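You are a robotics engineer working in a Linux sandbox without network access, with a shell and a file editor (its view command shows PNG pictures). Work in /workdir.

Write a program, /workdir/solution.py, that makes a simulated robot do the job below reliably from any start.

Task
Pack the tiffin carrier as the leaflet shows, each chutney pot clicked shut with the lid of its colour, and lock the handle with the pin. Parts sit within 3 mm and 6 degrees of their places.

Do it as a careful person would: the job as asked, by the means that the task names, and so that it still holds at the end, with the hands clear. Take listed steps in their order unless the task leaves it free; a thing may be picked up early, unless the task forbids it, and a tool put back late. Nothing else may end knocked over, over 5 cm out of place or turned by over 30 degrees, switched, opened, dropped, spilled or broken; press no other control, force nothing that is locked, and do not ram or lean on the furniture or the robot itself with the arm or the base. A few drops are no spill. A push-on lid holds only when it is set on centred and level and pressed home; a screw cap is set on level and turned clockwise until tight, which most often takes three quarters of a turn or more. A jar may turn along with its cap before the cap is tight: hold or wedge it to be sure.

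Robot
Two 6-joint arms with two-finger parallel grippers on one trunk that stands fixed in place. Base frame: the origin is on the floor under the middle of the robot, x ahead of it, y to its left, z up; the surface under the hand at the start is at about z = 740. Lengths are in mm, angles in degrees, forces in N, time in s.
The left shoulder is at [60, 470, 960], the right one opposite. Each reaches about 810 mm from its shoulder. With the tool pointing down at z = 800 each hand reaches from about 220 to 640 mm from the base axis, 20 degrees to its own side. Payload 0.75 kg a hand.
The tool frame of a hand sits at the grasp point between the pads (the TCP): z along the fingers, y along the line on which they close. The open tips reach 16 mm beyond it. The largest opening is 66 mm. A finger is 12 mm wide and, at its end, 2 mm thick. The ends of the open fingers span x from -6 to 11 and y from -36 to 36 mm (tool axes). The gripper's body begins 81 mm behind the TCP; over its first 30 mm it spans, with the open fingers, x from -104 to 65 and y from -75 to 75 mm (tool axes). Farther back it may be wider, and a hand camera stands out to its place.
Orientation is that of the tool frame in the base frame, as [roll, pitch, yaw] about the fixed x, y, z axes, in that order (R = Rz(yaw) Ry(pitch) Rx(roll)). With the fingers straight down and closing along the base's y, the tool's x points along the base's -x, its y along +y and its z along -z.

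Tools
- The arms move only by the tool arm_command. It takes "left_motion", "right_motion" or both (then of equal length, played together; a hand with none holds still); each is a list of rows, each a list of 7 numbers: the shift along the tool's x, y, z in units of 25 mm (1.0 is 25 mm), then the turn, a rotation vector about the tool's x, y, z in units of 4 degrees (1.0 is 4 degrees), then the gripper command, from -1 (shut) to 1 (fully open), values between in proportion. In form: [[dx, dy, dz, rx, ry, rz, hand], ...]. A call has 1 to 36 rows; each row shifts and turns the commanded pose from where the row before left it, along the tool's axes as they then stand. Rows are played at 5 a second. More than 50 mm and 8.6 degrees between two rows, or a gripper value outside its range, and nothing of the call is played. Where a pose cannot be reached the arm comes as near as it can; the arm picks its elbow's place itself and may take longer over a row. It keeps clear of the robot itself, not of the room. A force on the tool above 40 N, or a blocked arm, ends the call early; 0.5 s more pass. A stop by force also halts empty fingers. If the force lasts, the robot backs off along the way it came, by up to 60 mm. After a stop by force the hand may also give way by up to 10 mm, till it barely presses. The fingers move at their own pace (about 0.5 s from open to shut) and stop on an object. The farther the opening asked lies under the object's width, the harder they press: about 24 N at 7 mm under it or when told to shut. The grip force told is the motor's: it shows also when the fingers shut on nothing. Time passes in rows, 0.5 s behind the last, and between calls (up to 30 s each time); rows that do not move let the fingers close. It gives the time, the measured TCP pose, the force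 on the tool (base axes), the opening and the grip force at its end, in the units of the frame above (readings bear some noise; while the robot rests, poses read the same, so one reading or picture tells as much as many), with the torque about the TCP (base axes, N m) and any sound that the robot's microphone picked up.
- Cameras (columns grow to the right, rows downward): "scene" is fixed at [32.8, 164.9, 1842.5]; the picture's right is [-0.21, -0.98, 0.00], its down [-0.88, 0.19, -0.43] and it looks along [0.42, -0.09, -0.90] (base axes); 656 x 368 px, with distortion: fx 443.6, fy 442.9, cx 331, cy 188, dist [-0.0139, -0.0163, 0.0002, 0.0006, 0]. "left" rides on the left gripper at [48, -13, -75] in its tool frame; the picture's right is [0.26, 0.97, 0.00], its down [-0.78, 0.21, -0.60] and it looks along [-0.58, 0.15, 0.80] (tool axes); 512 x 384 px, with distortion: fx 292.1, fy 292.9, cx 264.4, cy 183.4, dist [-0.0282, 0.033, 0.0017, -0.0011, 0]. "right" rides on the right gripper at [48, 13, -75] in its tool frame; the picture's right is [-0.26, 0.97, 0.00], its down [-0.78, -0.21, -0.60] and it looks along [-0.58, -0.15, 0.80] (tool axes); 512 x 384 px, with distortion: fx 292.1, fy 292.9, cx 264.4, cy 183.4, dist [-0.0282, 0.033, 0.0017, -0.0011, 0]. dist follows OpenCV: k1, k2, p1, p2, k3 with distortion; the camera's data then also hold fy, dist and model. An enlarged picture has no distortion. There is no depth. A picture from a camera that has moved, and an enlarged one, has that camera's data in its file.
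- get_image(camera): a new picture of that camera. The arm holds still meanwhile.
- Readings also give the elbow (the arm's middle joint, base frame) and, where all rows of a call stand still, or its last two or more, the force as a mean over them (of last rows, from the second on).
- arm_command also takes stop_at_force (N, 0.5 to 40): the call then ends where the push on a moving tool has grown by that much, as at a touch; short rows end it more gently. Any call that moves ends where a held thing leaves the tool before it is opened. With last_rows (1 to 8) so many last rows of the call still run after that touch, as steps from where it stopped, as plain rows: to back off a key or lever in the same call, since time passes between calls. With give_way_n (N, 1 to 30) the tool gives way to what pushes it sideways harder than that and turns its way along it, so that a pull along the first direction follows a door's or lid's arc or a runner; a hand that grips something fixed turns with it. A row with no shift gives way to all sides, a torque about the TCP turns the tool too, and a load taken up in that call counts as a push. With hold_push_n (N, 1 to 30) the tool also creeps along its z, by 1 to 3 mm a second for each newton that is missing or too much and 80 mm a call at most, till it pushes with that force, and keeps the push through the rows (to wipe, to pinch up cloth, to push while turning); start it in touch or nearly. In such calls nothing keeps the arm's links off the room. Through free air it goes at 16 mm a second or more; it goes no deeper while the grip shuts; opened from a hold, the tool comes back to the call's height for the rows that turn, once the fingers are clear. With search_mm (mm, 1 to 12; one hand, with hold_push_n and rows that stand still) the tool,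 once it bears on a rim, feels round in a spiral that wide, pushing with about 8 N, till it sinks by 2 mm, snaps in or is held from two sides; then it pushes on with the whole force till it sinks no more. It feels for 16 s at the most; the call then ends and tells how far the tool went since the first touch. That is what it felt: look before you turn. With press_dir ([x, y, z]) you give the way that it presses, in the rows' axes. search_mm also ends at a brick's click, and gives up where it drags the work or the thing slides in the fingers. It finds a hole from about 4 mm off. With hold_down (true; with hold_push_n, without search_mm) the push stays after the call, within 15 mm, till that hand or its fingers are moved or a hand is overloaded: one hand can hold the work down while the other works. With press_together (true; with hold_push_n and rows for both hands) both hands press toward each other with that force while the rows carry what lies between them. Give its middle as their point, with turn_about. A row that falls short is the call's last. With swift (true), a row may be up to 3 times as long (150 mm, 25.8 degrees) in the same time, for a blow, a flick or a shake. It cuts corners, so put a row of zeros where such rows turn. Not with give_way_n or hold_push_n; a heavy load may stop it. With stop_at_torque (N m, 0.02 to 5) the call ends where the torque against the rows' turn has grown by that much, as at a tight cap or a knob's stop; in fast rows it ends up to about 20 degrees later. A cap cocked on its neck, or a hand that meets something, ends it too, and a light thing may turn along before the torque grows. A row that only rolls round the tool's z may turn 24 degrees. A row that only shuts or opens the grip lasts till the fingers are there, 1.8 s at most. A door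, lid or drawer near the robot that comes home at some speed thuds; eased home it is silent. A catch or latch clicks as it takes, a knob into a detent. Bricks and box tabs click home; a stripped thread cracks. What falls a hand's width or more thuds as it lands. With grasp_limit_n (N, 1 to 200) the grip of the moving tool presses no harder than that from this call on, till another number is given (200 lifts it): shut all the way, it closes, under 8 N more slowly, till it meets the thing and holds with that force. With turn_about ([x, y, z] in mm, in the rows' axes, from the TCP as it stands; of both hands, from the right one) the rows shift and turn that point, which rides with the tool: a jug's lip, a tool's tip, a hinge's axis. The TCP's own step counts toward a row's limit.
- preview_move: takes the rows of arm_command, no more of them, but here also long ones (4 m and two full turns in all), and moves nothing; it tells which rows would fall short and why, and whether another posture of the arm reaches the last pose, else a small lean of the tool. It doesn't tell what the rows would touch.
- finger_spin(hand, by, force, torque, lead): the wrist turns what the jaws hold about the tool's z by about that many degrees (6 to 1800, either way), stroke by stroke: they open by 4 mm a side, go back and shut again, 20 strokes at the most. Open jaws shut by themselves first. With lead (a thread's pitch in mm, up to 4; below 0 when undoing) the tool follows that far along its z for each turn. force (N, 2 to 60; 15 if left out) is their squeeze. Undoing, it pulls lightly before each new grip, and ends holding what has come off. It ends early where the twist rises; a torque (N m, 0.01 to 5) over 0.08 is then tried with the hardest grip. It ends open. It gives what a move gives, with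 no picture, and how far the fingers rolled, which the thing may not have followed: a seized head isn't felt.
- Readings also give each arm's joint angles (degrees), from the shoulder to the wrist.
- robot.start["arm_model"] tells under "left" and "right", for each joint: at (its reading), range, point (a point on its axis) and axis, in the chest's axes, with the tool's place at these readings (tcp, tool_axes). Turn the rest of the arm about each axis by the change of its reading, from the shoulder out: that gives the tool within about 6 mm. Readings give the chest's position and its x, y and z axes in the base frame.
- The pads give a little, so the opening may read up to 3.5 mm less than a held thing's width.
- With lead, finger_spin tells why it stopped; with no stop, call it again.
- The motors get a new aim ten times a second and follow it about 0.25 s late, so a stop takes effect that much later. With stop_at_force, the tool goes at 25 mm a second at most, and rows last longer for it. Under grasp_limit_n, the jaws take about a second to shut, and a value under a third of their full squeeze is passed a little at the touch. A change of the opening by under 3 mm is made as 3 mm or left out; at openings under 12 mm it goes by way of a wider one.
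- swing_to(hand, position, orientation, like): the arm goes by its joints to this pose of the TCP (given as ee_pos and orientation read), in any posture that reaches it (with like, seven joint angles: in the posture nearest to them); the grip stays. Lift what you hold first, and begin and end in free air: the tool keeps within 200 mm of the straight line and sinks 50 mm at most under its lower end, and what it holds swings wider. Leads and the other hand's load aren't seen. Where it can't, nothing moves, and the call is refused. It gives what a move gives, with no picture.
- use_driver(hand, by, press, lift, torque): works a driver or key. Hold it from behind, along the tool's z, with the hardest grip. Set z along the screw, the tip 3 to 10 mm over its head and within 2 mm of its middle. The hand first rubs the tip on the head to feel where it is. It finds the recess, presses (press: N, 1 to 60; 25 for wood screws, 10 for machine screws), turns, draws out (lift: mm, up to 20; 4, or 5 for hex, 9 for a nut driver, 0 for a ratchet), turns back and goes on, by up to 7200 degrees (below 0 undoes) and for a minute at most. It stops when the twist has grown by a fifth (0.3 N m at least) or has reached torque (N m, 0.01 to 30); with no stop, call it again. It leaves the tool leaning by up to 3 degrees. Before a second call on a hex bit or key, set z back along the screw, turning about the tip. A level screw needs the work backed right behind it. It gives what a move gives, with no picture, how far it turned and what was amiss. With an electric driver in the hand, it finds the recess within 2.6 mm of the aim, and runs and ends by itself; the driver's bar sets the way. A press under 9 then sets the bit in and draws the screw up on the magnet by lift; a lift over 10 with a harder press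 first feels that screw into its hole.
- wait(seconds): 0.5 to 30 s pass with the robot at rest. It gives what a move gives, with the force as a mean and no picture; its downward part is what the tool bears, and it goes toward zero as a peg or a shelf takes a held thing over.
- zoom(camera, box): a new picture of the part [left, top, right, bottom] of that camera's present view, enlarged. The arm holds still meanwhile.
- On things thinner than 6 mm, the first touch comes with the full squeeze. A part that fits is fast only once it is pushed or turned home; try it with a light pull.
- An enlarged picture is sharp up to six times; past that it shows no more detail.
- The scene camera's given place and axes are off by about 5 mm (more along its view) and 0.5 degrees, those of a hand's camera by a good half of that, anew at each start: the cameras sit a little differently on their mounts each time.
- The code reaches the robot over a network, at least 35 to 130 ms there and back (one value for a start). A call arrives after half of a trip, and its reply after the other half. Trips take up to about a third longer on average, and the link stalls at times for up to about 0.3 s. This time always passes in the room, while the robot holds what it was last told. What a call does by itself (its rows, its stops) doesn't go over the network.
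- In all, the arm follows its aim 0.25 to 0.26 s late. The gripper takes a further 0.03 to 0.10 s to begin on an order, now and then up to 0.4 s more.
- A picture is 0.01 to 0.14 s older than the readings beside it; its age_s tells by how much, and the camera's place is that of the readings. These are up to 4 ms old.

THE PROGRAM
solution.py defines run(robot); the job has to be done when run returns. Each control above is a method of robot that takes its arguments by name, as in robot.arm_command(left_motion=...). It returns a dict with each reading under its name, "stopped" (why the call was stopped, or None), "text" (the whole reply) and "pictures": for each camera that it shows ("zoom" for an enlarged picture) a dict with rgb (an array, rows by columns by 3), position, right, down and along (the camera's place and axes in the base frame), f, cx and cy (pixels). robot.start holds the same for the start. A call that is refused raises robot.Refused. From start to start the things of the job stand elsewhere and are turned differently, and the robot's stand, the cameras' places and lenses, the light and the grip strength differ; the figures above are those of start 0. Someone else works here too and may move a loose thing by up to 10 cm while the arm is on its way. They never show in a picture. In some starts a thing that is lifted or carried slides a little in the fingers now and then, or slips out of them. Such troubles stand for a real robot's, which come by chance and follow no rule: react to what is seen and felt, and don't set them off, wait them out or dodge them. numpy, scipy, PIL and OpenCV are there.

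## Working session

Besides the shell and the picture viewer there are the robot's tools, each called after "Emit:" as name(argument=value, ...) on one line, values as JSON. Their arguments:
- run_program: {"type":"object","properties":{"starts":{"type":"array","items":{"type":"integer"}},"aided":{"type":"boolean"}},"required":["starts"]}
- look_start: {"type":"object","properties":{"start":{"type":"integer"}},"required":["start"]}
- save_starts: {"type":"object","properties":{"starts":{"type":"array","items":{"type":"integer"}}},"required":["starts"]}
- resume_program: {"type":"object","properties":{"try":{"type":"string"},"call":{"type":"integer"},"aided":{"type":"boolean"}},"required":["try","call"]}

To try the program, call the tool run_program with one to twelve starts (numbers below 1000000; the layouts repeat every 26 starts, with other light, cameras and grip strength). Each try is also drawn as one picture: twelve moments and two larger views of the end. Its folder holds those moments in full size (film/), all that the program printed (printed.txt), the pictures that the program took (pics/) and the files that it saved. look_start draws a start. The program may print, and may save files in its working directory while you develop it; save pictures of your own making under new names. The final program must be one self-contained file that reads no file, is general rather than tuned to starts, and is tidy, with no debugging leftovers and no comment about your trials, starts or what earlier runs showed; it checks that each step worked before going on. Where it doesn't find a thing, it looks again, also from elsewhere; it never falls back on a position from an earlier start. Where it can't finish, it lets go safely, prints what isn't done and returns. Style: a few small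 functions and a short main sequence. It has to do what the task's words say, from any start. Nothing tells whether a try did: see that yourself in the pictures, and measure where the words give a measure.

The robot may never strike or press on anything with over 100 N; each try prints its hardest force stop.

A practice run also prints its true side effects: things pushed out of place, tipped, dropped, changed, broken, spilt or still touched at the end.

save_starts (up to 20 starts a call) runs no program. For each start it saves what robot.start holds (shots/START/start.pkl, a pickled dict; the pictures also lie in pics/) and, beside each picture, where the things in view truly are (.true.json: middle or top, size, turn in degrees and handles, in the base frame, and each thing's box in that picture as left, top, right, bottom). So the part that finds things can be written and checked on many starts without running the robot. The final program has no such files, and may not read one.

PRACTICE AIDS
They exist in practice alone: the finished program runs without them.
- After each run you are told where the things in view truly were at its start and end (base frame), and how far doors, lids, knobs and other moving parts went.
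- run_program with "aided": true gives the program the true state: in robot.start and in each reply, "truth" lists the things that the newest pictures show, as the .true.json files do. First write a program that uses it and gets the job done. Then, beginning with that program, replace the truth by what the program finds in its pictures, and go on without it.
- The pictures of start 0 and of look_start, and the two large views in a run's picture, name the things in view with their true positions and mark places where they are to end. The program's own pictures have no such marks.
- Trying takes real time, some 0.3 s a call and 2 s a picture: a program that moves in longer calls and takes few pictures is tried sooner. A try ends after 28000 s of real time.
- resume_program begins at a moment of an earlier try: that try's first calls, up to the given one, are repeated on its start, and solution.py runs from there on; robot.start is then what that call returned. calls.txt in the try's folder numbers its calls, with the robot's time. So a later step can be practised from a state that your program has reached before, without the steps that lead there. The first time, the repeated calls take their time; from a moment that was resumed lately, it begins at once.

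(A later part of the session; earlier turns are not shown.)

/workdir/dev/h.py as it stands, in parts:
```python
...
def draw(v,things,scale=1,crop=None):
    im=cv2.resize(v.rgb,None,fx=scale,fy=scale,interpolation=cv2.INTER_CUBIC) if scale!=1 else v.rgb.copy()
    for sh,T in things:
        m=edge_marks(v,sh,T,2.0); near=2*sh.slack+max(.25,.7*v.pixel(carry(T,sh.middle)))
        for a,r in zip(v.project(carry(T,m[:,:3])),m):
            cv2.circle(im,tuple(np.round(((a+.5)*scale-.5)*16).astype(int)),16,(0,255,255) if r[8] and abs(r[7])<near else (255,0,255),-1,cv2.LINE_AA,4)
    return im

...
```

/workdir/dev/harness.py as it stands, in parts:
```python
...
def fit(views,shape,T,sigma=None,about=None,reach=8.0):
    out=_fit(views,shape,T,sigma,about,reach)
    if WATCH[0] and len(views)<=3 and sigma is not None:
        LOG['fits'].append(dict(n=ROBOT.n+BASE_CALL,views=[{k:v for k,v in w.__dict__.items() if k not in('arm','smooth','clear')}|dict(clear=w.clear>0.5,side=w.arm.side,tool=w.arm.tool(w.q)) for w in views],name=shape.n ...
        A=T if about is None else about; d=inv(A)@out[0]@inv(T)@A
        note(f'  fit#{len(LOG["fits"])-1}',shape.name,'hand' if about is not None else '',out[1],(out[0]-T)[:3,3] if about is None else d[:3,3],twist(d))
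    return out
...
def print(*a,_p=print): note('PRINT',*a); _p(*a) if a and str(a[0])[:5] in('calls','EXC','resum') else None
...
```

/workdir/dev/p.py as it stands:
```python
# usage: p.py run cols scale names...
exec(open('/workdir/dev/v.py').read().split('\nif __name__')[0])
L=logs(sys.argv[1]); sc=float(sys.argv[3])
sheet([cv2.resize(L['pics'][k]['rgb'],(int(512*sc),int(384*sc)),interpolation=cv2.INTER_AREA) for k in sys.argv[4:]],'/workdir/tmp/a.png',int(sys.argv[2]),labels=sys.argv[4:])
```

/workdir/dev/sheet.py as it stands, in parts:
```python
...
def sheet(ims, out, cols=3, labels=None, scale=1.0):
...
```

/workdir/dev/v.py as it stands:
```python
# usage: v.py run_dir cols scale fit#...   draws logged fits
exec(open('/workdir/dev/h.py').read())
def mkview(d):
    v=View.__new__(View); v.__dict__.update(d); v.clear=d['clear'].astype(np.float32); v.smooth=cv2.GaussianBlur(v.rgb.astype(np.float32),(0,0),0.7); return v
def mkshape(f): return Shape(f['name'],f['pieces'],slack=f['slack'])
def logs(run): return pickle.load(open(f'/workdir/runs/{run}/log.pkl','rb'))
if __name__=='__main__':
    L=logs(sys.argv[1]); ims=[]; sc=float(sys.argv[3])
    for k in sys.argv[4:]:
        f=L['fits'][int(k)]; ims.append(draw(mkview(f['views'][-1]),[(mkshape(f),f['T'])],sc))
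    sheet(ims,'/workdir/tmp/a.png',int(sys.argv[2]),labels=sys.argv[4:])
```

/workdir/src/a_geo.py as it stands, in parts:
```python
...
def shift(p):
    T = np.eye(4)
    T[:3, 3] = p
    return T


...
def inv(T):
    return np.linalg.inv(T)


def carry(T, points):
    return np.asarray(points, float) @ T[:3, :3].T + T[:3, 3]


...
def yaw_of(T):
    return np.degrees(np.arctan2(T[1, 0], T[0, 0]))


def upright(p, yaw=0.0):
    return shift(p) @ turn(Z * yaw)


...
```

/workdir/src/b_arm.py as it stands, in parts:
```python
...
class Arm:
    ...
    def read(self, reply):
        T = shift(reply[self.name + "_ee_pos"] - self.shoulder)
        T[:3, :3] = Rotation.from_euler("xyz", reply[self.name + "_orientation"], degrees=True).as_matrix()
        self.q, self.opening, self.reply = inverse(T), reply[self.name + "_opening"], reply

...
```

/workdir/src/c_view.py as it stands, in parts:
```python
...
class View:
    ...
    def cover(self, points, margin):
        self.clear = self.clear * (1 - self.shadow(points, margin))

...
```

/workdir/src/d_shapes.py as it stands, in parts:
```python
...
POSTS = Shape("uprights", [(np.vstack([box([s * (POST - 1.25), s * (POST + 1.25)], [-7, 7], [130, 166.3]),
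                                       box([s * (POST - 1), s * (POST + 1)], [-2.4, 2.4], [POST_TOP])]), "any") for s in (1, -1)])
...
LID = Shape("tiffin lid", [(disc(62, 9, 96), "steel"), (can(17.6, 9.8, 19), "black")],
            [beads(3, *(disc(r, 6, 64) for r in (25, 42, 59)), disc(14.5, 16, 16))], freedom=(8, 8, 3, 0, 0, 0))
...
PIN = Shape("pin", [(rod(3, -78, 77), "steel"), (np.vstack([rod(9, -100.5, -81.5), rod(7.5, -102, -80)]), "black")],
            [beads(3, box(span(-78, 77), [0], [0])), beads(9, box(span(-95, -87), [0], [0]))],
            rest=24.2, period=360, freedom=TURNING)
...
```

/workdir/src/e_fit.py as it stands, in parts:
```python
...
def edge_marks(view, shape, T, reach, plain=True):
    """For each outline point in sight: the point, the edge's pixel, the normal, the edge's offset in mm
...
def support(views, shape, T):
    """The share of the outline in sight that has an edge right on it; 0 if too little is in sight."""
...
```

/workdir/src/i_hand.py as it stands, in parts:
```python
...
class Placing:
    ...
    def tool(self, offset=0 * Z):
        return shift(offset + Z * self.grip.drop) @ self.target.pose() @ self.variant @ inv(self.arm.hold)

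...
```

```bash
cd /workdir && grep -E "PLAN|SEEN|PRINT|SOUND|press|lower|nearer" runs/019_start1/notes.txt | cut -c1-190; echo; grep -E "PRINT" runs/019_start{5,2,0}/notes.txt | cut -c1-160
```

```text
[69] PLAN ribbed tin left 0.05 l0 t0 d0 [364.3 355.6 739.9] -> [513.2 187.5 746.1]
[94]   lower calls 6 [ 0.6 -2.3 -1. ]
[94]   nearer [-2.8 -2.8  0. ]
[100] SEEN ribbed tin [-0.2 -1.2  0.4] [ 1.2 -0.5  1.3] 0.98 [([0.0, -1.0, 30.0], 0.0, 0)]
[101] PLAN cheela roll left 0.15 l-20 t-8 d1 [468.3 -21.6 753.5] -> [326.  400.  752.6]
[125] PLAN cheela roll left 0.78 l-8 t0 d14 [326.2 399.6 753.1] -> [482.6 187.4 762.7]
[155] SEEN cheela roll [ 0.3 -0.1 -1.1] [-0.1  0.2  1.3] 1.00 [([0.0, 31.0, 23.0], 0.0, 0)]
[156] PLAN cheela roll right 0.11 l0 t-8 d1 [ 477.7 -101.3  762.4] -> [362.   16.  752.6]
[180] PLAN cheela roll left 0.80 l0 t0 d14 [361.2  15.4 752.5] -> [545.9 186.5 763.3]
[209] SEEN cheela roll [ 2.2  0.1 -1. ] [ 0.  -0.2  0.5] 1.00 [([0.0, 31.0, 23.0], 0.0, 0), ([2.0, -33.0, 23.0], 180.0, 0)]
[210] PLAN cheela roll right 0.07 l-10 t0 d1 [ 314.9 -203.6  762.4] -> [308.  -44.  752.6]
[233] PLAN cheela roll left 0.61 l0 t18 d12 [308.7 -42.9 753.2] -> [515.  187.  762.9]
[263] SEEN cheela roll [ 1.5  0.3 -0.7] [ 0.   0.1 -0.9] 0.98 [([0.0, 31.0, 23.0], 0.0, 0), ([2.0, -33.0, 23.0], 180.0, 0), ([2.0, 0.0, 23.0], 0.0, 0)]
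[264] PLAN three-well tin left 0.05 l0 t0 d0 [327.2 529.  740.1] -> [514.4 186.9 788.4]
[290]   lower calls 5 [-0.8 -2.1 -1.5]
[296] SEEN three-well tin [-1.5 -0.5  0.5] [ 0.4 -0.4 -0. ] 0.97 [([-1.0, -1.0, 72.0], 180.0, 0)]
[297] PLAN green pot left 0.18 l20 t0 d0 [306.7  26.3 739.6] -> [514.6 147.9 792.3]
[320]   lower calls 4 [-0.1 -1.1 -0.9]
[326] SEEN green pot [ 0.2 -0.5 -0.6] [ 0.  0. -0.] 0.97 [([-39.0, -1.0, 65.0], 125.0, 0)]
[327] PLAN green pot left 0.20 l20 t0 d0 [389.1 -36.6 738.9] -> [515.9 224.1 792.4]
[363]   lower calls 17 [-0.1  2.2 -0.4]
[369] SEEN green pot [0.4 0.3 1.3] [-0.2  0.1 -0. ] 0.91 [([-38.0, -1.0, 65.0], 125.0, 0), ([38.0, -3.0, 65.0], 149.0, 0)]
[370] PLAN red pot right 0.13 l-20 t0 d0 [ 578.1 -102.3  739.9] -> [302.  28. 740.]
[393] PLAN red pot left 0.05 l-5 t0 d0 [302.3  29.2 742.5] -> [515.4 186.4 792.2]
[429]   lower calls 15 [ 0.8 -1.9  4.1]
[435] SEEN red pot [ 0.1  0.1 -0.1] [ 0.1  0.6 -0. ] 0.84 []
[436] PLAN green lid left 0.91 l45 t0 d0 [545.5  63.9 740.1] -> [308. 322. 740.]
[460] PLAN green lid left 0.19 l10 t0 d0 [310.1 321.3 742. ] -> [515.7 225.  812.5]
[484]   lower calls 3 [ 1.8 -1.3  1.7]
[495]   press 12 False [-0.3 -0.9 -0.2]
[496]   press 22 False [-0.4  0.4 -1.2]
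[497]   press 32 False [-0.3  0.8  0.6]
[502] SEEN green lid [-0.4  0.5  1.2] [ 0.5 -0.2  0. ] 0.92 [([-38.0, -1.0, 65.0], 125.0, 0), ([38.0, -1.0, 65.0], 149.0, 0)]
[503] PLAN green lid left 0.54 l35 t0 d0 [546.5 -13.8 740. ] -> [515.7 149.1 812.6]
[526]   lower calls 2 [0.7 0.2 0.9]
[537]   press 12 False [ 0.1  0.1 -0.2]
[538]   press 22 False [-0.1  0.4 -1.1]
[539]   press 32 False [-0.3  0.2 -0.1]
[544] SEEN green lid [-0.   0.3  2.3] [ 0.1 -0.2 -0. ] 1.00 [([-38.0, -1.0, 65.0], 126.0, 0), ([38.0, -1.0, 65.0], 149.0, 0)]
[545] PLAN red lid left 0.17 l5 t0 d0 [474.   56.6 740.5] -> [515.3 186.3 812.3]
[570]   lower calls 4 [ 1.5 -1.1  2.1]
[584]   press 12 False [ 0.2  0.1 -0.3]
[585]   press 22 False [-0.4  0.2 -0.8]
[586]   press 32 False [-0.1  0.1 -0.3]
[591] SEEN red lid [-1.1  0.1  3. ] [ 0.3 -0.2 -0. ] 1.00 []
[592] PLAN quartered tin left 0.05 l0 t0 d0 [508.3 546.2 739.9] -> [515.6 186.1 830.2]
[617]   lower calls 6 [-0.7 -1.9 -1.3]
[623] SEEN quartered tin [-2.3  0.5  0.5] [1.5 1.3 0.3] 0.96 [([-1.0, -2.0, 114.0], 0.0, 0)]
[624] PLAN laddoo left 0.40 l-10 t0 d4 [407.1  16.8 757.5] -> [539.1 159.5 850.4]
[655] SEEN laddoo [ 0.9  0.3 -0.4] [ 0.  0. -0.] 0.66 [([-26.0, -28.0, 110.0], 210.0, 0)]
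[656] PLAN laddoo right 0.08 l-5 t0 d1 [ 408.5 -213.2  765.2] -> [302.   28.  756.3]
[679] PLAN laddoo left 0.36 l-10 t0 d4 [302.4  28.8 757.7] -> [490.2 160.2 850.7]
[708] SEEN laddoo [ 0.3 -1.4 -0.7] [ 0. -0.  0.] 0.69 [([-26.0, 22.0, 110.0], 79.0, 0), ([-26.0, -28.0, 110.0], 210.0, 0)]
[709] PLAN laddoo right 0.08 l0 t0 d1 [ 503.4 -214.4  765.2] -> [302.   28.  756.3]
[733] PLAN laddoo left 0.36 l-10 t0 d4 [301.9  28.2 758.8] -> [540.5 209.2 850.4]
[763] SEEN laddoo [ 1.  -0.8 -0.2] [-0.  -0.1  0. ] 0.61 [([-26.0, 22.0, 110.0], 79.0, 0), ([25.0, -29.0, 110.0], -31.0, 0), ([-26.0, -28.0, 110.0], 210.0, 0)]
[764] PLAN laddoo right 0.10 l0 t0 d1 [ 391.  -284.   757.8] -> [302.   28.  756.3]
[787] PLAN laddoo left 0.35 l-10 t0 d4 [301.3  29.1 759.6] -> [491.  210.8 850.8]
[815] SEEN laddoo [ 0.1 -0.6 -0.5] [-0.1  0.  -0. ] 0.58 [([25.0, 23.0, 110.0], -45.0, 0), ([-26.0, 22.0, 110.0], 79.0, 0), ([25.0, -29.0, 110.0], -31.0, 0), ([-26.0, -28.0, 110.0], 210.0, 0
[816] PLAN tiffin lid left 0.05 l0 t0 d0 [515.  343.2 740. ] -> [515.1 185.7 872.6]
[839]   lower calls 2 [ 0.7 -0.1 -1. ]
[845] SEEN tiffin lid [ 0.2 -1.3 -0.8] [ 0.7 -0.4 -0. ] 0.89 [([0.0, 0.0, 87.0], 0.0, 0), ([-1.0, -3.0, 141.0], 24.0, 0)]
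[846] PLAN handle left 0.06 l-5 t10 d0 [374.  150.  760.2] -> [515.1 185.7 891.6]
[871]   lower calls 5 [-0.1  0.4 -2.7]
[877] SEEN handle [ 0.2 -0.1  0.1] [-0.2 -1.2 -0.1] 0.57 [([0.0, -1.0, 177.0], 0.0, 0)]
[878] PLAN pin right 0.46 l40 t0 d0 [327.4 170.9 763.8] -> [514.9 186.6 900.2]
[896] PRINT the pin sits badly in the hand
[922] PLAN pin right 0.46 l40 t0 d0 [326.1 170.8 763.5] -> [514.9 187.  900.2]
[962] SEEN pin [ 0.9 -0.1 -0.5] [ 0.   0.4 -1.1] 0.04 [([0.0, 0.0, 87.0], 0.0, 0), ([-1.0, -2.0, 141.0], 24.0, 0)]
[962] PRINT the pin does not sit in its place
[982] PLAN pin right 0.46 l40 t0 d0 [475.8 173.9 883.2] -> [514.8 186.7 899.7]
[1008] PRINT the pin sits badly in the hand
[1036] PLAN pin right 0.46 l40 t0 d0 [475.9 174.3 883.9] -> [514.5 186.6 899.7]
[1080] SEEN pin [-0.   0.1 -0.2] [ 0.  -1.1 -3.5] 0.08 [([0.0, 0.0, 87.0], 0.0, 0), ([-1.0, -2.0, 141.0], 24.0, 0)]
[1080] PRINT the pin does not sit in its place
[1169] PLAN pin left 1.67 l-15 t0 d0 [563.  736.8 761.3] -> [513.7 187.2 899.7]
[1173] PRINT the pin is not where it was
[1173] PRINT EXC Traceback (most recent call last):

runs/019_start5/notes.txt:[431] PRINT the right arm stopped: stopped in row 6 (right hand): the held thing left the tool; the commanded pose is now the measured
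runs/019_start5/notes.txt:[463] PRINT the green lid is not in the hand
runs/019_start5/notes.txt:[578] PRINT the green lid is not in the hand
runs/019_start5/notes.txt:[644] PRINT the green lid sits badly in the hand
runs/019_start5/notes.txt:[1019] PRINT the left arm cannot reach
runs/019_start5/notes.txt:[1019] PRINT the left arm cannot reach
runs/019_start5/notes.txt:[1183] PRINT something is in the right hand's way
runs/019_start5/notes.txt:[1185] PRINT the pin cannot be set down as it is held
runs/019_start5/notes.txt:[1185] PRINT the pin cannot be set down as it is held
runs/019_start5/notes.txt:[1185] PRINT the pin cannot be set down as it is held
runs/019_start5/notes.txt:[1273] PRINT EXC ry: experiment(w,resumed(w))
runs/019_start2/notes.txt:[337] PRINT the left arm cannot reach
runs/019_start2/notes.txt:[359] PRINT the green pot is not where it was
runs/019_start2/notes.txt:[382] PRINT the green pot is not where it was
runs/019_start2/notes.txt:[404] PRINT the green pot is not where it was
runs/019_start2/notes.txt:[426] PRINT the green pot is not where it was
runs/019_start2/notes.txt:[426] PRINT EXC Traceback (most recent call last):
runs/019_start0/notes.txt:[86] PRINT the left arm cannot reach
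runs/019_start0/notes.txt:[130] PRINT the left arm cannot reach
runs/019_start0/notes.txt:[168] PRINT the ribbed tin cannot be set down as it is held
runs/019_start0/notes.txt:[212] PRINT the left arm cannot reach
runs/019_start0/notes.txt:[212] PRINT the left arm cannot reach
runs/019_start0/notes.txt:[252] PRINT the ribbed tin cannot be set down as it is held
runs/019_start0/notes.txt:[259] PRINT EXC Traceback (most recent call last):
```

```bash
cd /workdir && cat runs/020_start1/notes.txt | grep -v "fit#" | cut -c1-330 | tail -40; ls shots | head -30; cat runs/019_start1/printed.txt | tail -30
```

```text
[475] PRINT resumed holding green lid 0.80
[485]   jaws 39.00 -> 39.60 F 0.10 miss [-1.2  0.5 -4.6] [-1.   0.7 -4.5]
[489]   jaws 66.00 -> 66.00 F 0.10 miss [-0.5  0.2  0.3] [-1.1 -0.5  0.1]
[490] rest [478.4 216.3 886.4] F [0.9, -0.2, 0.0] [('green chutney pot', [512.0, 153.0, 805.0], 0), ('red chutney pot', [513.0, 191.0, 805.0], 0), ('green chutney pot', [513.0, 229.0, 805.0], 0)]
[491]   jaws 0.00 -> 0.60 F 0.20 miss [-1.1 -0.5  0.1] [-0.5 -0.1 -0.3]
[497] before [516.4 224.1 839.1] F [-2.8, 2.6, -0.6] [('green chutney pot', [512.0, 153.0, 805.0], 0), ('red chutney pot', [513.0, 191.0, 805.0], 0), ('green chutney pot', [512.0, 229.0, 805.0], 0)]
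[498]   SOUND heard: snap []
[498] TEXT ['time_s: 1522.4', 'left_ee_pos: [516.8, 232.4, 838.8]', 'left_orientation: [-179.7, -10.6, 110.9]', 'left_contact_force: [-4.9, 3.0, 13.1]', 'left_mean force: [-0.03, -0.14, 11.55]', 'left_wrist_torque: [0.16, 0.24, 0.03]', 'left_opening: 0.0', 'left_finger_force: 26.2', "left joints allow a turn about the tool's z o
[498] push 12 [518.7 223.  837.5] F [-4.9, 3.0, 13.1] [('green chutney pot', [512.0, 153.0, 805.0], 0), ('red chutney pot', [513.0, 191.0, 805.0], 0), ('green chutney pot', [514.0, 229.0, 805.0], 1)]
[499] before [518.7 223.  837.7] F [3.4, -1.8, 3.2] [('green chutney pot', [512.0, 153.0, 805.0], 0), ('red chutney pot', [513.0, 191.0, 805.0], 0), ('green chutney pot', [514.0, 229.0, 806.0], 2)]
[500] TEXT ['time_s: 1525.9', 'left_ee_pos: [521.8, 230.7, 840.1]', 'left_orientation: [178.8, -9.1, 111.0]', 'left_contact_force: [-3.5, 1.7, 23.2]', 'left_mean force: [-1.65, 0.46, 18.59]', 'left_wrist_torque: [0.19, 0.33, 0.02]', 'left_opening: 0.0', 'left_finger_force: 25.4', "left joints allow a turn about the tool's z of: 
[500] push 22 [523.7 221.2 839.1] F [-3.5, 1.7, 23.2] [('green chutney pot', [512.0, 153.0, 805.0], 0), ('red chutney pot', [513.0, 191.0, 805.0], 0), ('green chutney pot', [515.0, 229.0, 808.0], 12)]
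[501] before [523.8 220.8 839.4] F [5.0, -3.0, 2.5] [('green chutney pot', [512.0, 153.0, 805.0], 0), ('red chutney pot', [513.0, 191.0, 805.0], 0), ('green chutney pot', [515.0, 229.0, 808.0], 11)]
[502] PRINT EXC ws/66-1]]*rows},hold_push_n=n,press_dir=d.tolist()))
             ~~~~~~~~~~~~~~~~~^^^^^^^^^^^^^^^^^^^^^^^^^^^^^^^^^^^^^^^^^^^^^^^^^^^^^^^^^^^^^^^^^^^^^^^^^^^^^^^^^^^^^^^^^^^^^^^^
  File "solution.py", line 1519, in g
    s.n+=1; out=f(**kw)
                ~^^^^^^
           ~~~~~~~~~~~~^^
Refused: 32 is not a number from 1 to 30

0
1
10
11
12
2
3
4
5
6
7
8
9
EXC Traceback (most recent call last):
  File "solution.py", line 1552, in run
    try: experiment(w,resumed(w))
         ~~~~~~~~~~^^^^^^^^^^^^^^
  File "solution.py", line 1593, in experiment
    else: pack(w,shape,tg)
          ~~~~^^^^^^^^^^^^
  File "solution.py", line 1487, in pack
    raise Trouble(f"the {shape.name} is not packed")
<run_path>.Trouble: the pin is not packed

calls 1173 real 2854 cpu 168
```

```bash
cd /workdir && cat dev/t33.py; python3 - <<'E'
exec(open('/workdir/dev/v.py').read().split('\nif __name__')[0])
L=logs('021_start1'); print(list(L['pics']))
E
python3 dev/p.py 021_start1 3 0.8 lifted 170 156 135 25 0
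```

```text
exec(open('/workdir/dev/v.py').read().split('\nif __name__')[0])
L=logs('021_start1'); P=L['pics']; F=L['fits']
hold=inv(F[2]['views'][0]['tool'])@F[2]['T']; C=F[34]['T']; H=C@shift(Z*151.4)
grip=Shape('g',HANDLE.pieces[1:])
for k in ['170','156','135','80','25','0']:
    v=mkview(P[k]); pads=v.tool@shift([2,0,14]); kept=v.tool@hold; sh=PIN.plain(); o=f'{k}: '
    for d in (0,2,-2,4,-4,8):
        T0=nudge(kept,np.array([0,0,0,0,d,0.]),pads); T,s=fit([v],sh,T0,[2,1,2,3,6,2],pads,reach=6.0); e=inv(pads)@T@inv(kept)@pads
        o+=f' | {d}: {support([v],sh,T0):.2f}->{s:.2f} p{twist(e)[1]:.1f} y{twist(e)[2]:.1f}'
    print(o); o='    push'
    v.cover(carry(kept,PIN.corners),2.0)
    for d in (0,-10,-20,-30):
        T0=H@shift(X*d); T,s=fit([v],grip,T0,[15,0.7,0.7,0,0,0],reach=8.0); o+=f' | {d}: {(inv(H)@T)[:3,3].round(1)} {s:.2f}'
    T,s=fit([v],HANDLE.plain(),H,[1.5,1.5,1,0,0,0.7],reach=4.0); o+=f' plain {s:.2f} {(inv(H)@T)[:3,3].round(1)}'
    print(o)
f=F[36]; v=mkview(f['views'][0]); T,s=fit([v],PIN.plain(),f['T0'],f['sigma'],reach=7.0); print(s,(inv(f['T0'])@T)[:3,3],twist(inv(f['T0'])@T))
sheet([draw(v,[(PIN.plain(),T),(POSTS,F[35]['T'])],2)],'/workdir/tmp/a.png',1)
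['lifted', '170', '156', '156z', '135', '135z', '80', '80z', '25', '25z', '5', '5z', '0', '0z']
```

View /workdir/tmp/a.png

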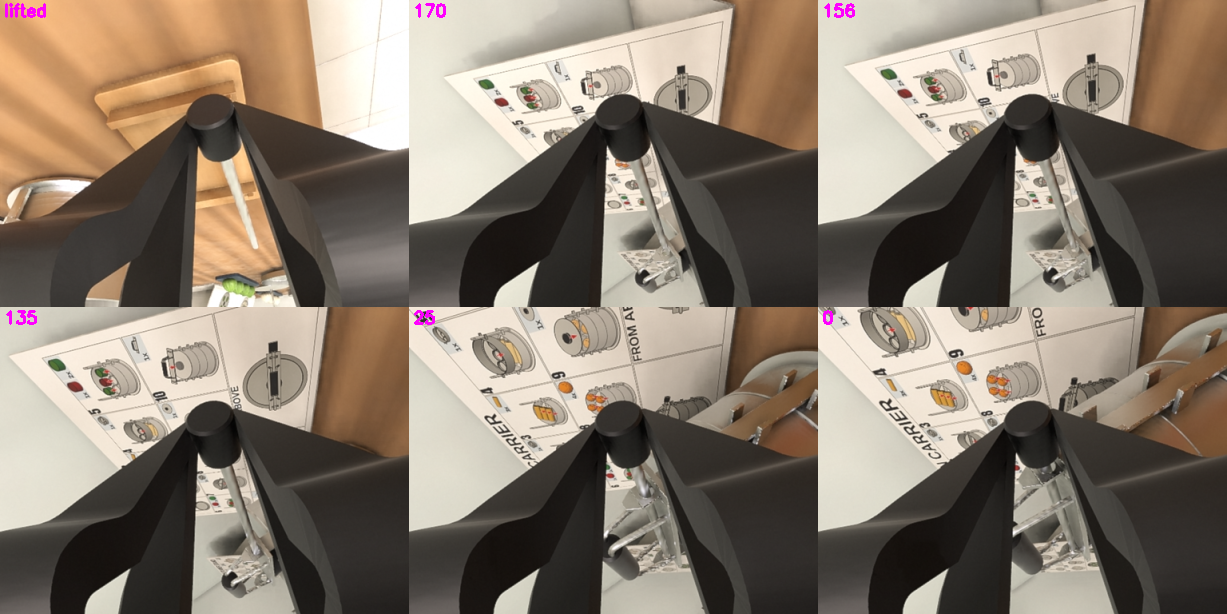

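```bash
cd /workdir && cat > dev/t34.py <<'E'
exec(open('/workdir/dev/v.py').read().split('\nif __name__')[0])
L=logs('021_start1'); P=L['pics']; F=L['fits']
hold=inv(F[2]['views'][0]['tool'])@F[2]['T']; C=F[34]['T']
ims=[]
for k in ['170','156','25']:
    v=mkview(P[k]); v.cover(carry(v.tool@hold,PIN.corners),2.0); print(k,len(edge_marks(v,POSTS,C,1.0)),len(edge_marks(v,LID,C@shift(Z*132),1.0)),support([v],LID,C@shift(Z*132)))
    for dz in (-4,-2,0,2,4):
        o=''
        for dy in (-4,-2,0,2,4):
            T,s=fit([v],POSTS,C@shift([0,dy,dz]),[1.5,1.5,1.5,0,0,0.5],reach=2.2); o+=f' | {(inv(C)@T)[:3,3].round(1)} {s:.2f}'
        print(o)
    ims.append(draw(v,[(POSTS,C)],2.5)[500:,450:950])
sheet(ims,'/workdir/tmp/a.png',3)
E
python3 dev/t34.py
```

```text
170 31 21 0.047619047619047616
 | [-0.1 -4.1 -3.7] 0.31 | [ 0.3 -0.7 -3.5] 0.54 | [ 0.  -0.2 -3.2] 0.57 | [-0.3  0.4 -3. ] 0.52 | [-0.2  3.1 -4.4] 0.33
 | [ 0.1 -3.9 -2. ] 0.38 | [ 0.1 -1.3 -1.7] 0.47 | [ 0.   0.1 -1.5] 0.62 | [-0.2  0.6 -1.5] 0.66 | [-0.1  3.2 -1.7] 0.30
 | [-0.  -4.1 -0.2] 0.32 | [-0.  -1.7  0.7] 0.45 | [ 0.1  0.3 -0.3] 0.65 | [-0.   1.6  0.4] 0.32 | [-0.3  2.7  0.5] 0.45
 | [ 0.  -4.1  2.2] 0.52 | [ 0.3 -0.8  2.6] 0.41 | [-0.  -0.1  1.2] 0.48 | [-0.3  0.4  2. ] 0.39 | [0.1 3.8 1.2] 0.38
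 | [-0.2 -4.5  4.6] 0.40 | [ 0.1 -1.6  3.9] 0.38 | [0.  0.1 4.9] 0.59 | [-0.2  0.8  4. ] 0.38 | [0.  3.9 3.9] 0.37
156 30 17 0.058823529411764705
 | [ 0.  -4.1 -4.1] 0.54 | [ 0.2 -1.1 -3.5] 0.62 | [-0.   0.1 -3.4] 0.54 | [-0.3  0.5 -2.2] 0.74 | [-0.   4.1 -5.3] 0.44
 | [-0.1 -4.2 -2. ] 0.56 | [ 0.1 -1.3 -1.7] 0.78 | [ 0.1  0.2 -1.4] 0.75 | [-0.2  0.4 -1.6] 0.68 | [ 0.1  4.6 -1.9] 0.37
 | [ 0.2 -3.8  0.3] 0.55 | [-0.  -2.2 -0.1] 0.50 | [0.  0.4 0.4] 0.70 | [-0.2  0.9 -0.1] 0.73 | [-0.1  3.7 -0.1] 0.43
 | [ 0.1 -3.7  2.1] 0.45 | [ 0.1 -1.3  2.4] 0.59 | [0.1 0.4 1.2] 0.75 | [-0.2  0.8  1.5] 0.72 | [-0.1  3.7  2. ] 0.38
 | [-0.2 -4.7  4.2] 0.64 | [ 0.2 -1.   4.2] 0.59 | [0.1 0.4 3.6] 0.67 | [-0.2  0.6  4.1] 0.52 | [-0.1  3.8  4.4] 0.38
25 24 2 0.0
 | [ 0.1 -3.6 -4.3] 0.41 | [-0.2 -2.7 -4.4] 0.47 | [-0.1 -0.1 -3. ] 0.89 | [ 0.1  2.5 -4.4] 0.44 | [-0.1  3.7 -4.4] 0.47
 | [ 0.1 -4.1 -2.6] 0.55 | [ 0.2 -1.4 -2.9] 0.63 | [-0.1  0.  -2.8] 0.89 | [-0.1  1.5 -2.3] 0.52 | [ 0.1  3.8 -0.8] 0.39
 | [ 0.  -4.1  0.5] 0.35 | [-0.  -2.3  0.1] 0.42 | [ 0.2  0.5 -0.4] 0.62 | [-0.1  1.5  0. ] 0.44 | [0.3 4.  0.1] 0.44
 | [ 0.1 -3.2  2. ] 0.45 | [-0.  -2.5  2. ] 0.46 | [0.2 0.5 1.3] 0.43 | [0.3 2.6 2.2] 0.45 | [-0.3  3.1  2.4] 0.59
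 | [-0.  -3.5  3.4] 0.46 | [ 0.3 -1.7  4. ] 0.45 | [0.3 0.5 4.1] 0.38 | [0.  1.8 3.4] 0.41 | [-0.2  3.3  3.2] 0.55
```

View /workdir/tmp/a.png

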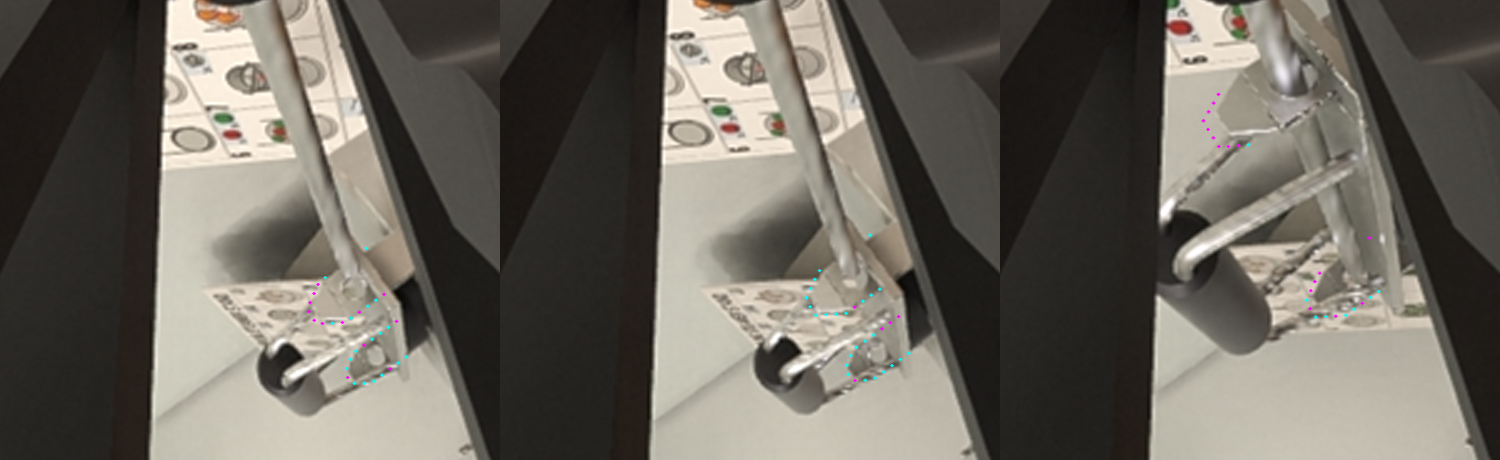

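```bash
cd /workdir && cat > dev/t35.py <<'E'
exec(open('/workdir/dev/v.py').read().split('\nif __name__')[0])
ims=[]
for run in ['019_start1','019_start5']:
    L=logs(run); F=L['fits']
    for i,f in enumerate(F):
        if ('tin' in f['name'] or f['name']=='tiffin lid') and f['about'] is None and abs(f['sigma'][0]-4)<0.1 and len(f['views'])==1 and f['sigma'][3]==3:
            v=mkview(f['views'][0]); C=upright([*f['T'][:2,3],f['T'][2,3]-{'r':6,'t':48,'q':90}[f['name'][0]]-(84 if 'lid' in f['name'] else 0)],yaw_of(f['T0'] if 'lid' in f['name'] else f['T']))
            o=f'{run} {i} {f["name"]} seen {(inv(f["T0"])@f["T"])[:3,3].round(1)} n={len(edge_marks(v,POSTS,C,1.0))}'
            for d in ([0,0],[2,0],[-2,0],[0,2],[0,-2]):
                T,s=fit([v],POSTS,C@shift([*d,0]),[2,2,0.5,0,0,1],reach=2.2); o+=f' | {(inv(T)@C)[:2,3].round(1)} {s:.2f}'
            print(o); T,s=fit([v],POSTS,C,[2,2,0.5,0,0,1],reach=2.2); ims.append(draw(v,[(POSTS,T)],1))
sheet(ims,'/workdir/tmp/a.png',4)
E
python3 dev/t35.py; grep SEEN runs/019_start5/notes.txt | cut -c1-200
```

```text
019_start1 7 ribbed tin seen [-0.2 -1.2  0.4] n=28 | [ 0.9 -0.2] 0.69 | [-1.7 -1. ] 0.63 | [2.4 0. ] 0.48 | [ 0.4 -0.9] 0.66 | [-0.5  2.3] 0.21
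019_start1 54 three-well tin seen [-1.5 -0.5  0.5] n=39 | [-0.4 -0.9] 0.72 | [-3.2 -0.8] 0.62 | [ 2.4 -0.9] 0.66 | [-0.4 -0.9] 0.72 | [-0.6  1.8] 0.24
019_start1 220 quartered tin seen [-2.3  0.5  0.5] n=34 | [ 1.3 -0.5] 0.76 | [-1.7 -0.3] 0.97 | [ 1.8 -0.7] 0.76 | [ 1.3 -0.6] 0.68 | [1.5 1.3] 0.63
019_start1 306 tiffin lid seen [ 0.2 -1.3 -0.8] n=35 | [-0.4 -1.7] 0.83 | [-0.7 -1.6] 0.86 | [ 2.9 -1.6] 0.74 | [-0.5 -2. ] 0.83 | [-0.6  1.6] 0.69
019_start5 7 ribbed tin seen [-0.5 -1.4  0.6] n=39 | [-0. -0.] 0.59 | [-2.2 -0.1] 0.60 | [1.8 0.1] 0.57 | [-0.1 -0. ] 0.69 | [1.6 0. ] 0.60
019_start5 50 three-well tin seen [ 0.3 -0.3  0.3] n=43 | [ 0.6 -0.1] 0.65 | [-1.9 -0. ] 0.50 | [0.9 0. ] 0.65 | [ 0.6 -0.2] 0.65 | [-1.6  1.4] 0.32
019_start5 297 quartered tin seen [-0.8 -0.1 -0.4] n=38 | [-0.7  0. ] 0.82 | [-0.8  0. ] 0.79 | [ 1.  -0.1] 0.67 | [-0.6 -0.1] 0.87 | [0.  0.6] 0.58
019_start5 423 tiffin lid seen [-0.1 -1.2 -0.5] n=34 | [ 1. -1.] 0.85 | [-2.5 -0.7] 0.67 | [ 1.1 -0.9] 0.82 | [ 0.8 -1.2] 0.79 | [0.8 1.9] 0.65
[103] SEEN ribbed tin [-0.5 -1.4  0.6] [ 1.1 -0.3  0.5] 0.95 [([-1.0, -1.0, 30.0], 1.0, 0)]
[163] SEEN cheela roll [-0.1 -0.8 -0.1] [-0.2  0.   1.1] 1.00 [([-1.0, 31.0, 23.0], 181.0, 0)]
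[199] SEEN cheela roll [ 1.   1.1 -1.1] [0.1 0.1 0.1] 1.00 [([-1.0, 31.0, 23.0], 181.0, 0), ([1.0, -31.0, 23.0], 1.0, 0)]
[257] SEEN cheela roll [ 2.5 -0.4  0.2] [-0.2  0.7  0.4] 1.00 [([-1.0, 31.0, 23.0], 181.0, 0), ([1.0, -31.0, 23.0], 1.0, 0), ([2.0, 0.0, 23.0], 181.0, 0)]
[289] SEEN three-well tin [ 0.3 -0.3  0.3] [ 0.7 -0.4 -0.2] 0.93 [([0.0, 0.0, 72.0], 180.0, 0)]
[319] SEEN green pot [ 0.2  0.1 -1.1] [-1.7  0.9 -0. ] 1.00 [([-38.0, -0.0, 65.0], 142.0, 0)]
[352] SEEN green pot [-1.8 -0.5  1.2] [-0.5  0.3  0. ] 0.85 [([-39.0, -1.0, 65.0], 142.0, 0), ([37.0, -2.0, 65.0], 143.0, 0)]
[413] SEEN red pot [-0.2  0.  -0.2] [0.2 0.1 0. ] 0.91 []
[559] SEEN green lid [-0.5  0.3  1.4] [ 0.6 -0.  -0. ] 0.89 [([-40.0, -0.0, 65.0], 144.0, 0), ([38.0, -1.0, 65.0], 143.0, 0)]
[715] SEEN green lid [1.7 0.9 1.5] [-0.2  0.1 -0. ] 0.86 [([-39.0, 1.0, 65.0], 145.0, 0), ([39.0, 1.0, 65.0], 146.0, 0)]
[761] SEEN red lid [-0.   0.9  2.3] [ 0.1  0.1 -0. ] 1.00 []
[795] SEEN quartered tin [-0.8 -0.1 -0.4] [ 0.4  2.2 -0.1] 0.81 [([1.0, 0.0, 114.0], 0.0, 0)]
[857] SEEN laddoo [-1.  -0.6 -0.3] [ 0.  -0.1 -0. ] 0.61 [([-26.0, -29.0, 110.0], 10.0, 0)]
[915] SEEN laddoo [ 0.9 -1.6 -0.9] [ 0.  0. -0.] 0.81 [([-23.0, 24.0, 110.0], 22.0, 0), ([-26.0, -29.0, 110.0], 10.0, 0)]
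[975] SEEN laddoo [ 0.1 -0.3  0.1] [-0.  0.  0.] 0.59 [([26.0, -26.0, 110.0], 56.0, 0), ([-23.0, 24.0, 110.0], 22.0, 0), ([-26.0, -29.0, 110.0], 10.0, 0)]
[1075] SEEN laddoo [-0.6 -0.7 -0.4] [-0.  0.  0.] 0.67 [([26.0, -26.0, 110.0], 56.0, 0), ([26.0, 24.0, 110.0], 221.0, 0), ([-23.0, 24.0, 110.0], 22.0, 0), ([-26.0, -29.0, 110.0], 10.0, 0)]
[1107] SEEN tiffin lid [-0.1 -1.2 -0.5] [ 0.6  0.1 -0. ] 0.90 [([0.0, 0.0, 87.0], 0.0, 0), ([1.0, -1.0, 141.0], -9.0, 0)]
[1146] SEEN handle [0.4 0.5 0. ] [-0.1 -1.1  0. ] 0.53 [([1.0, 1.0, 177.0], 0.0, 0)]
```

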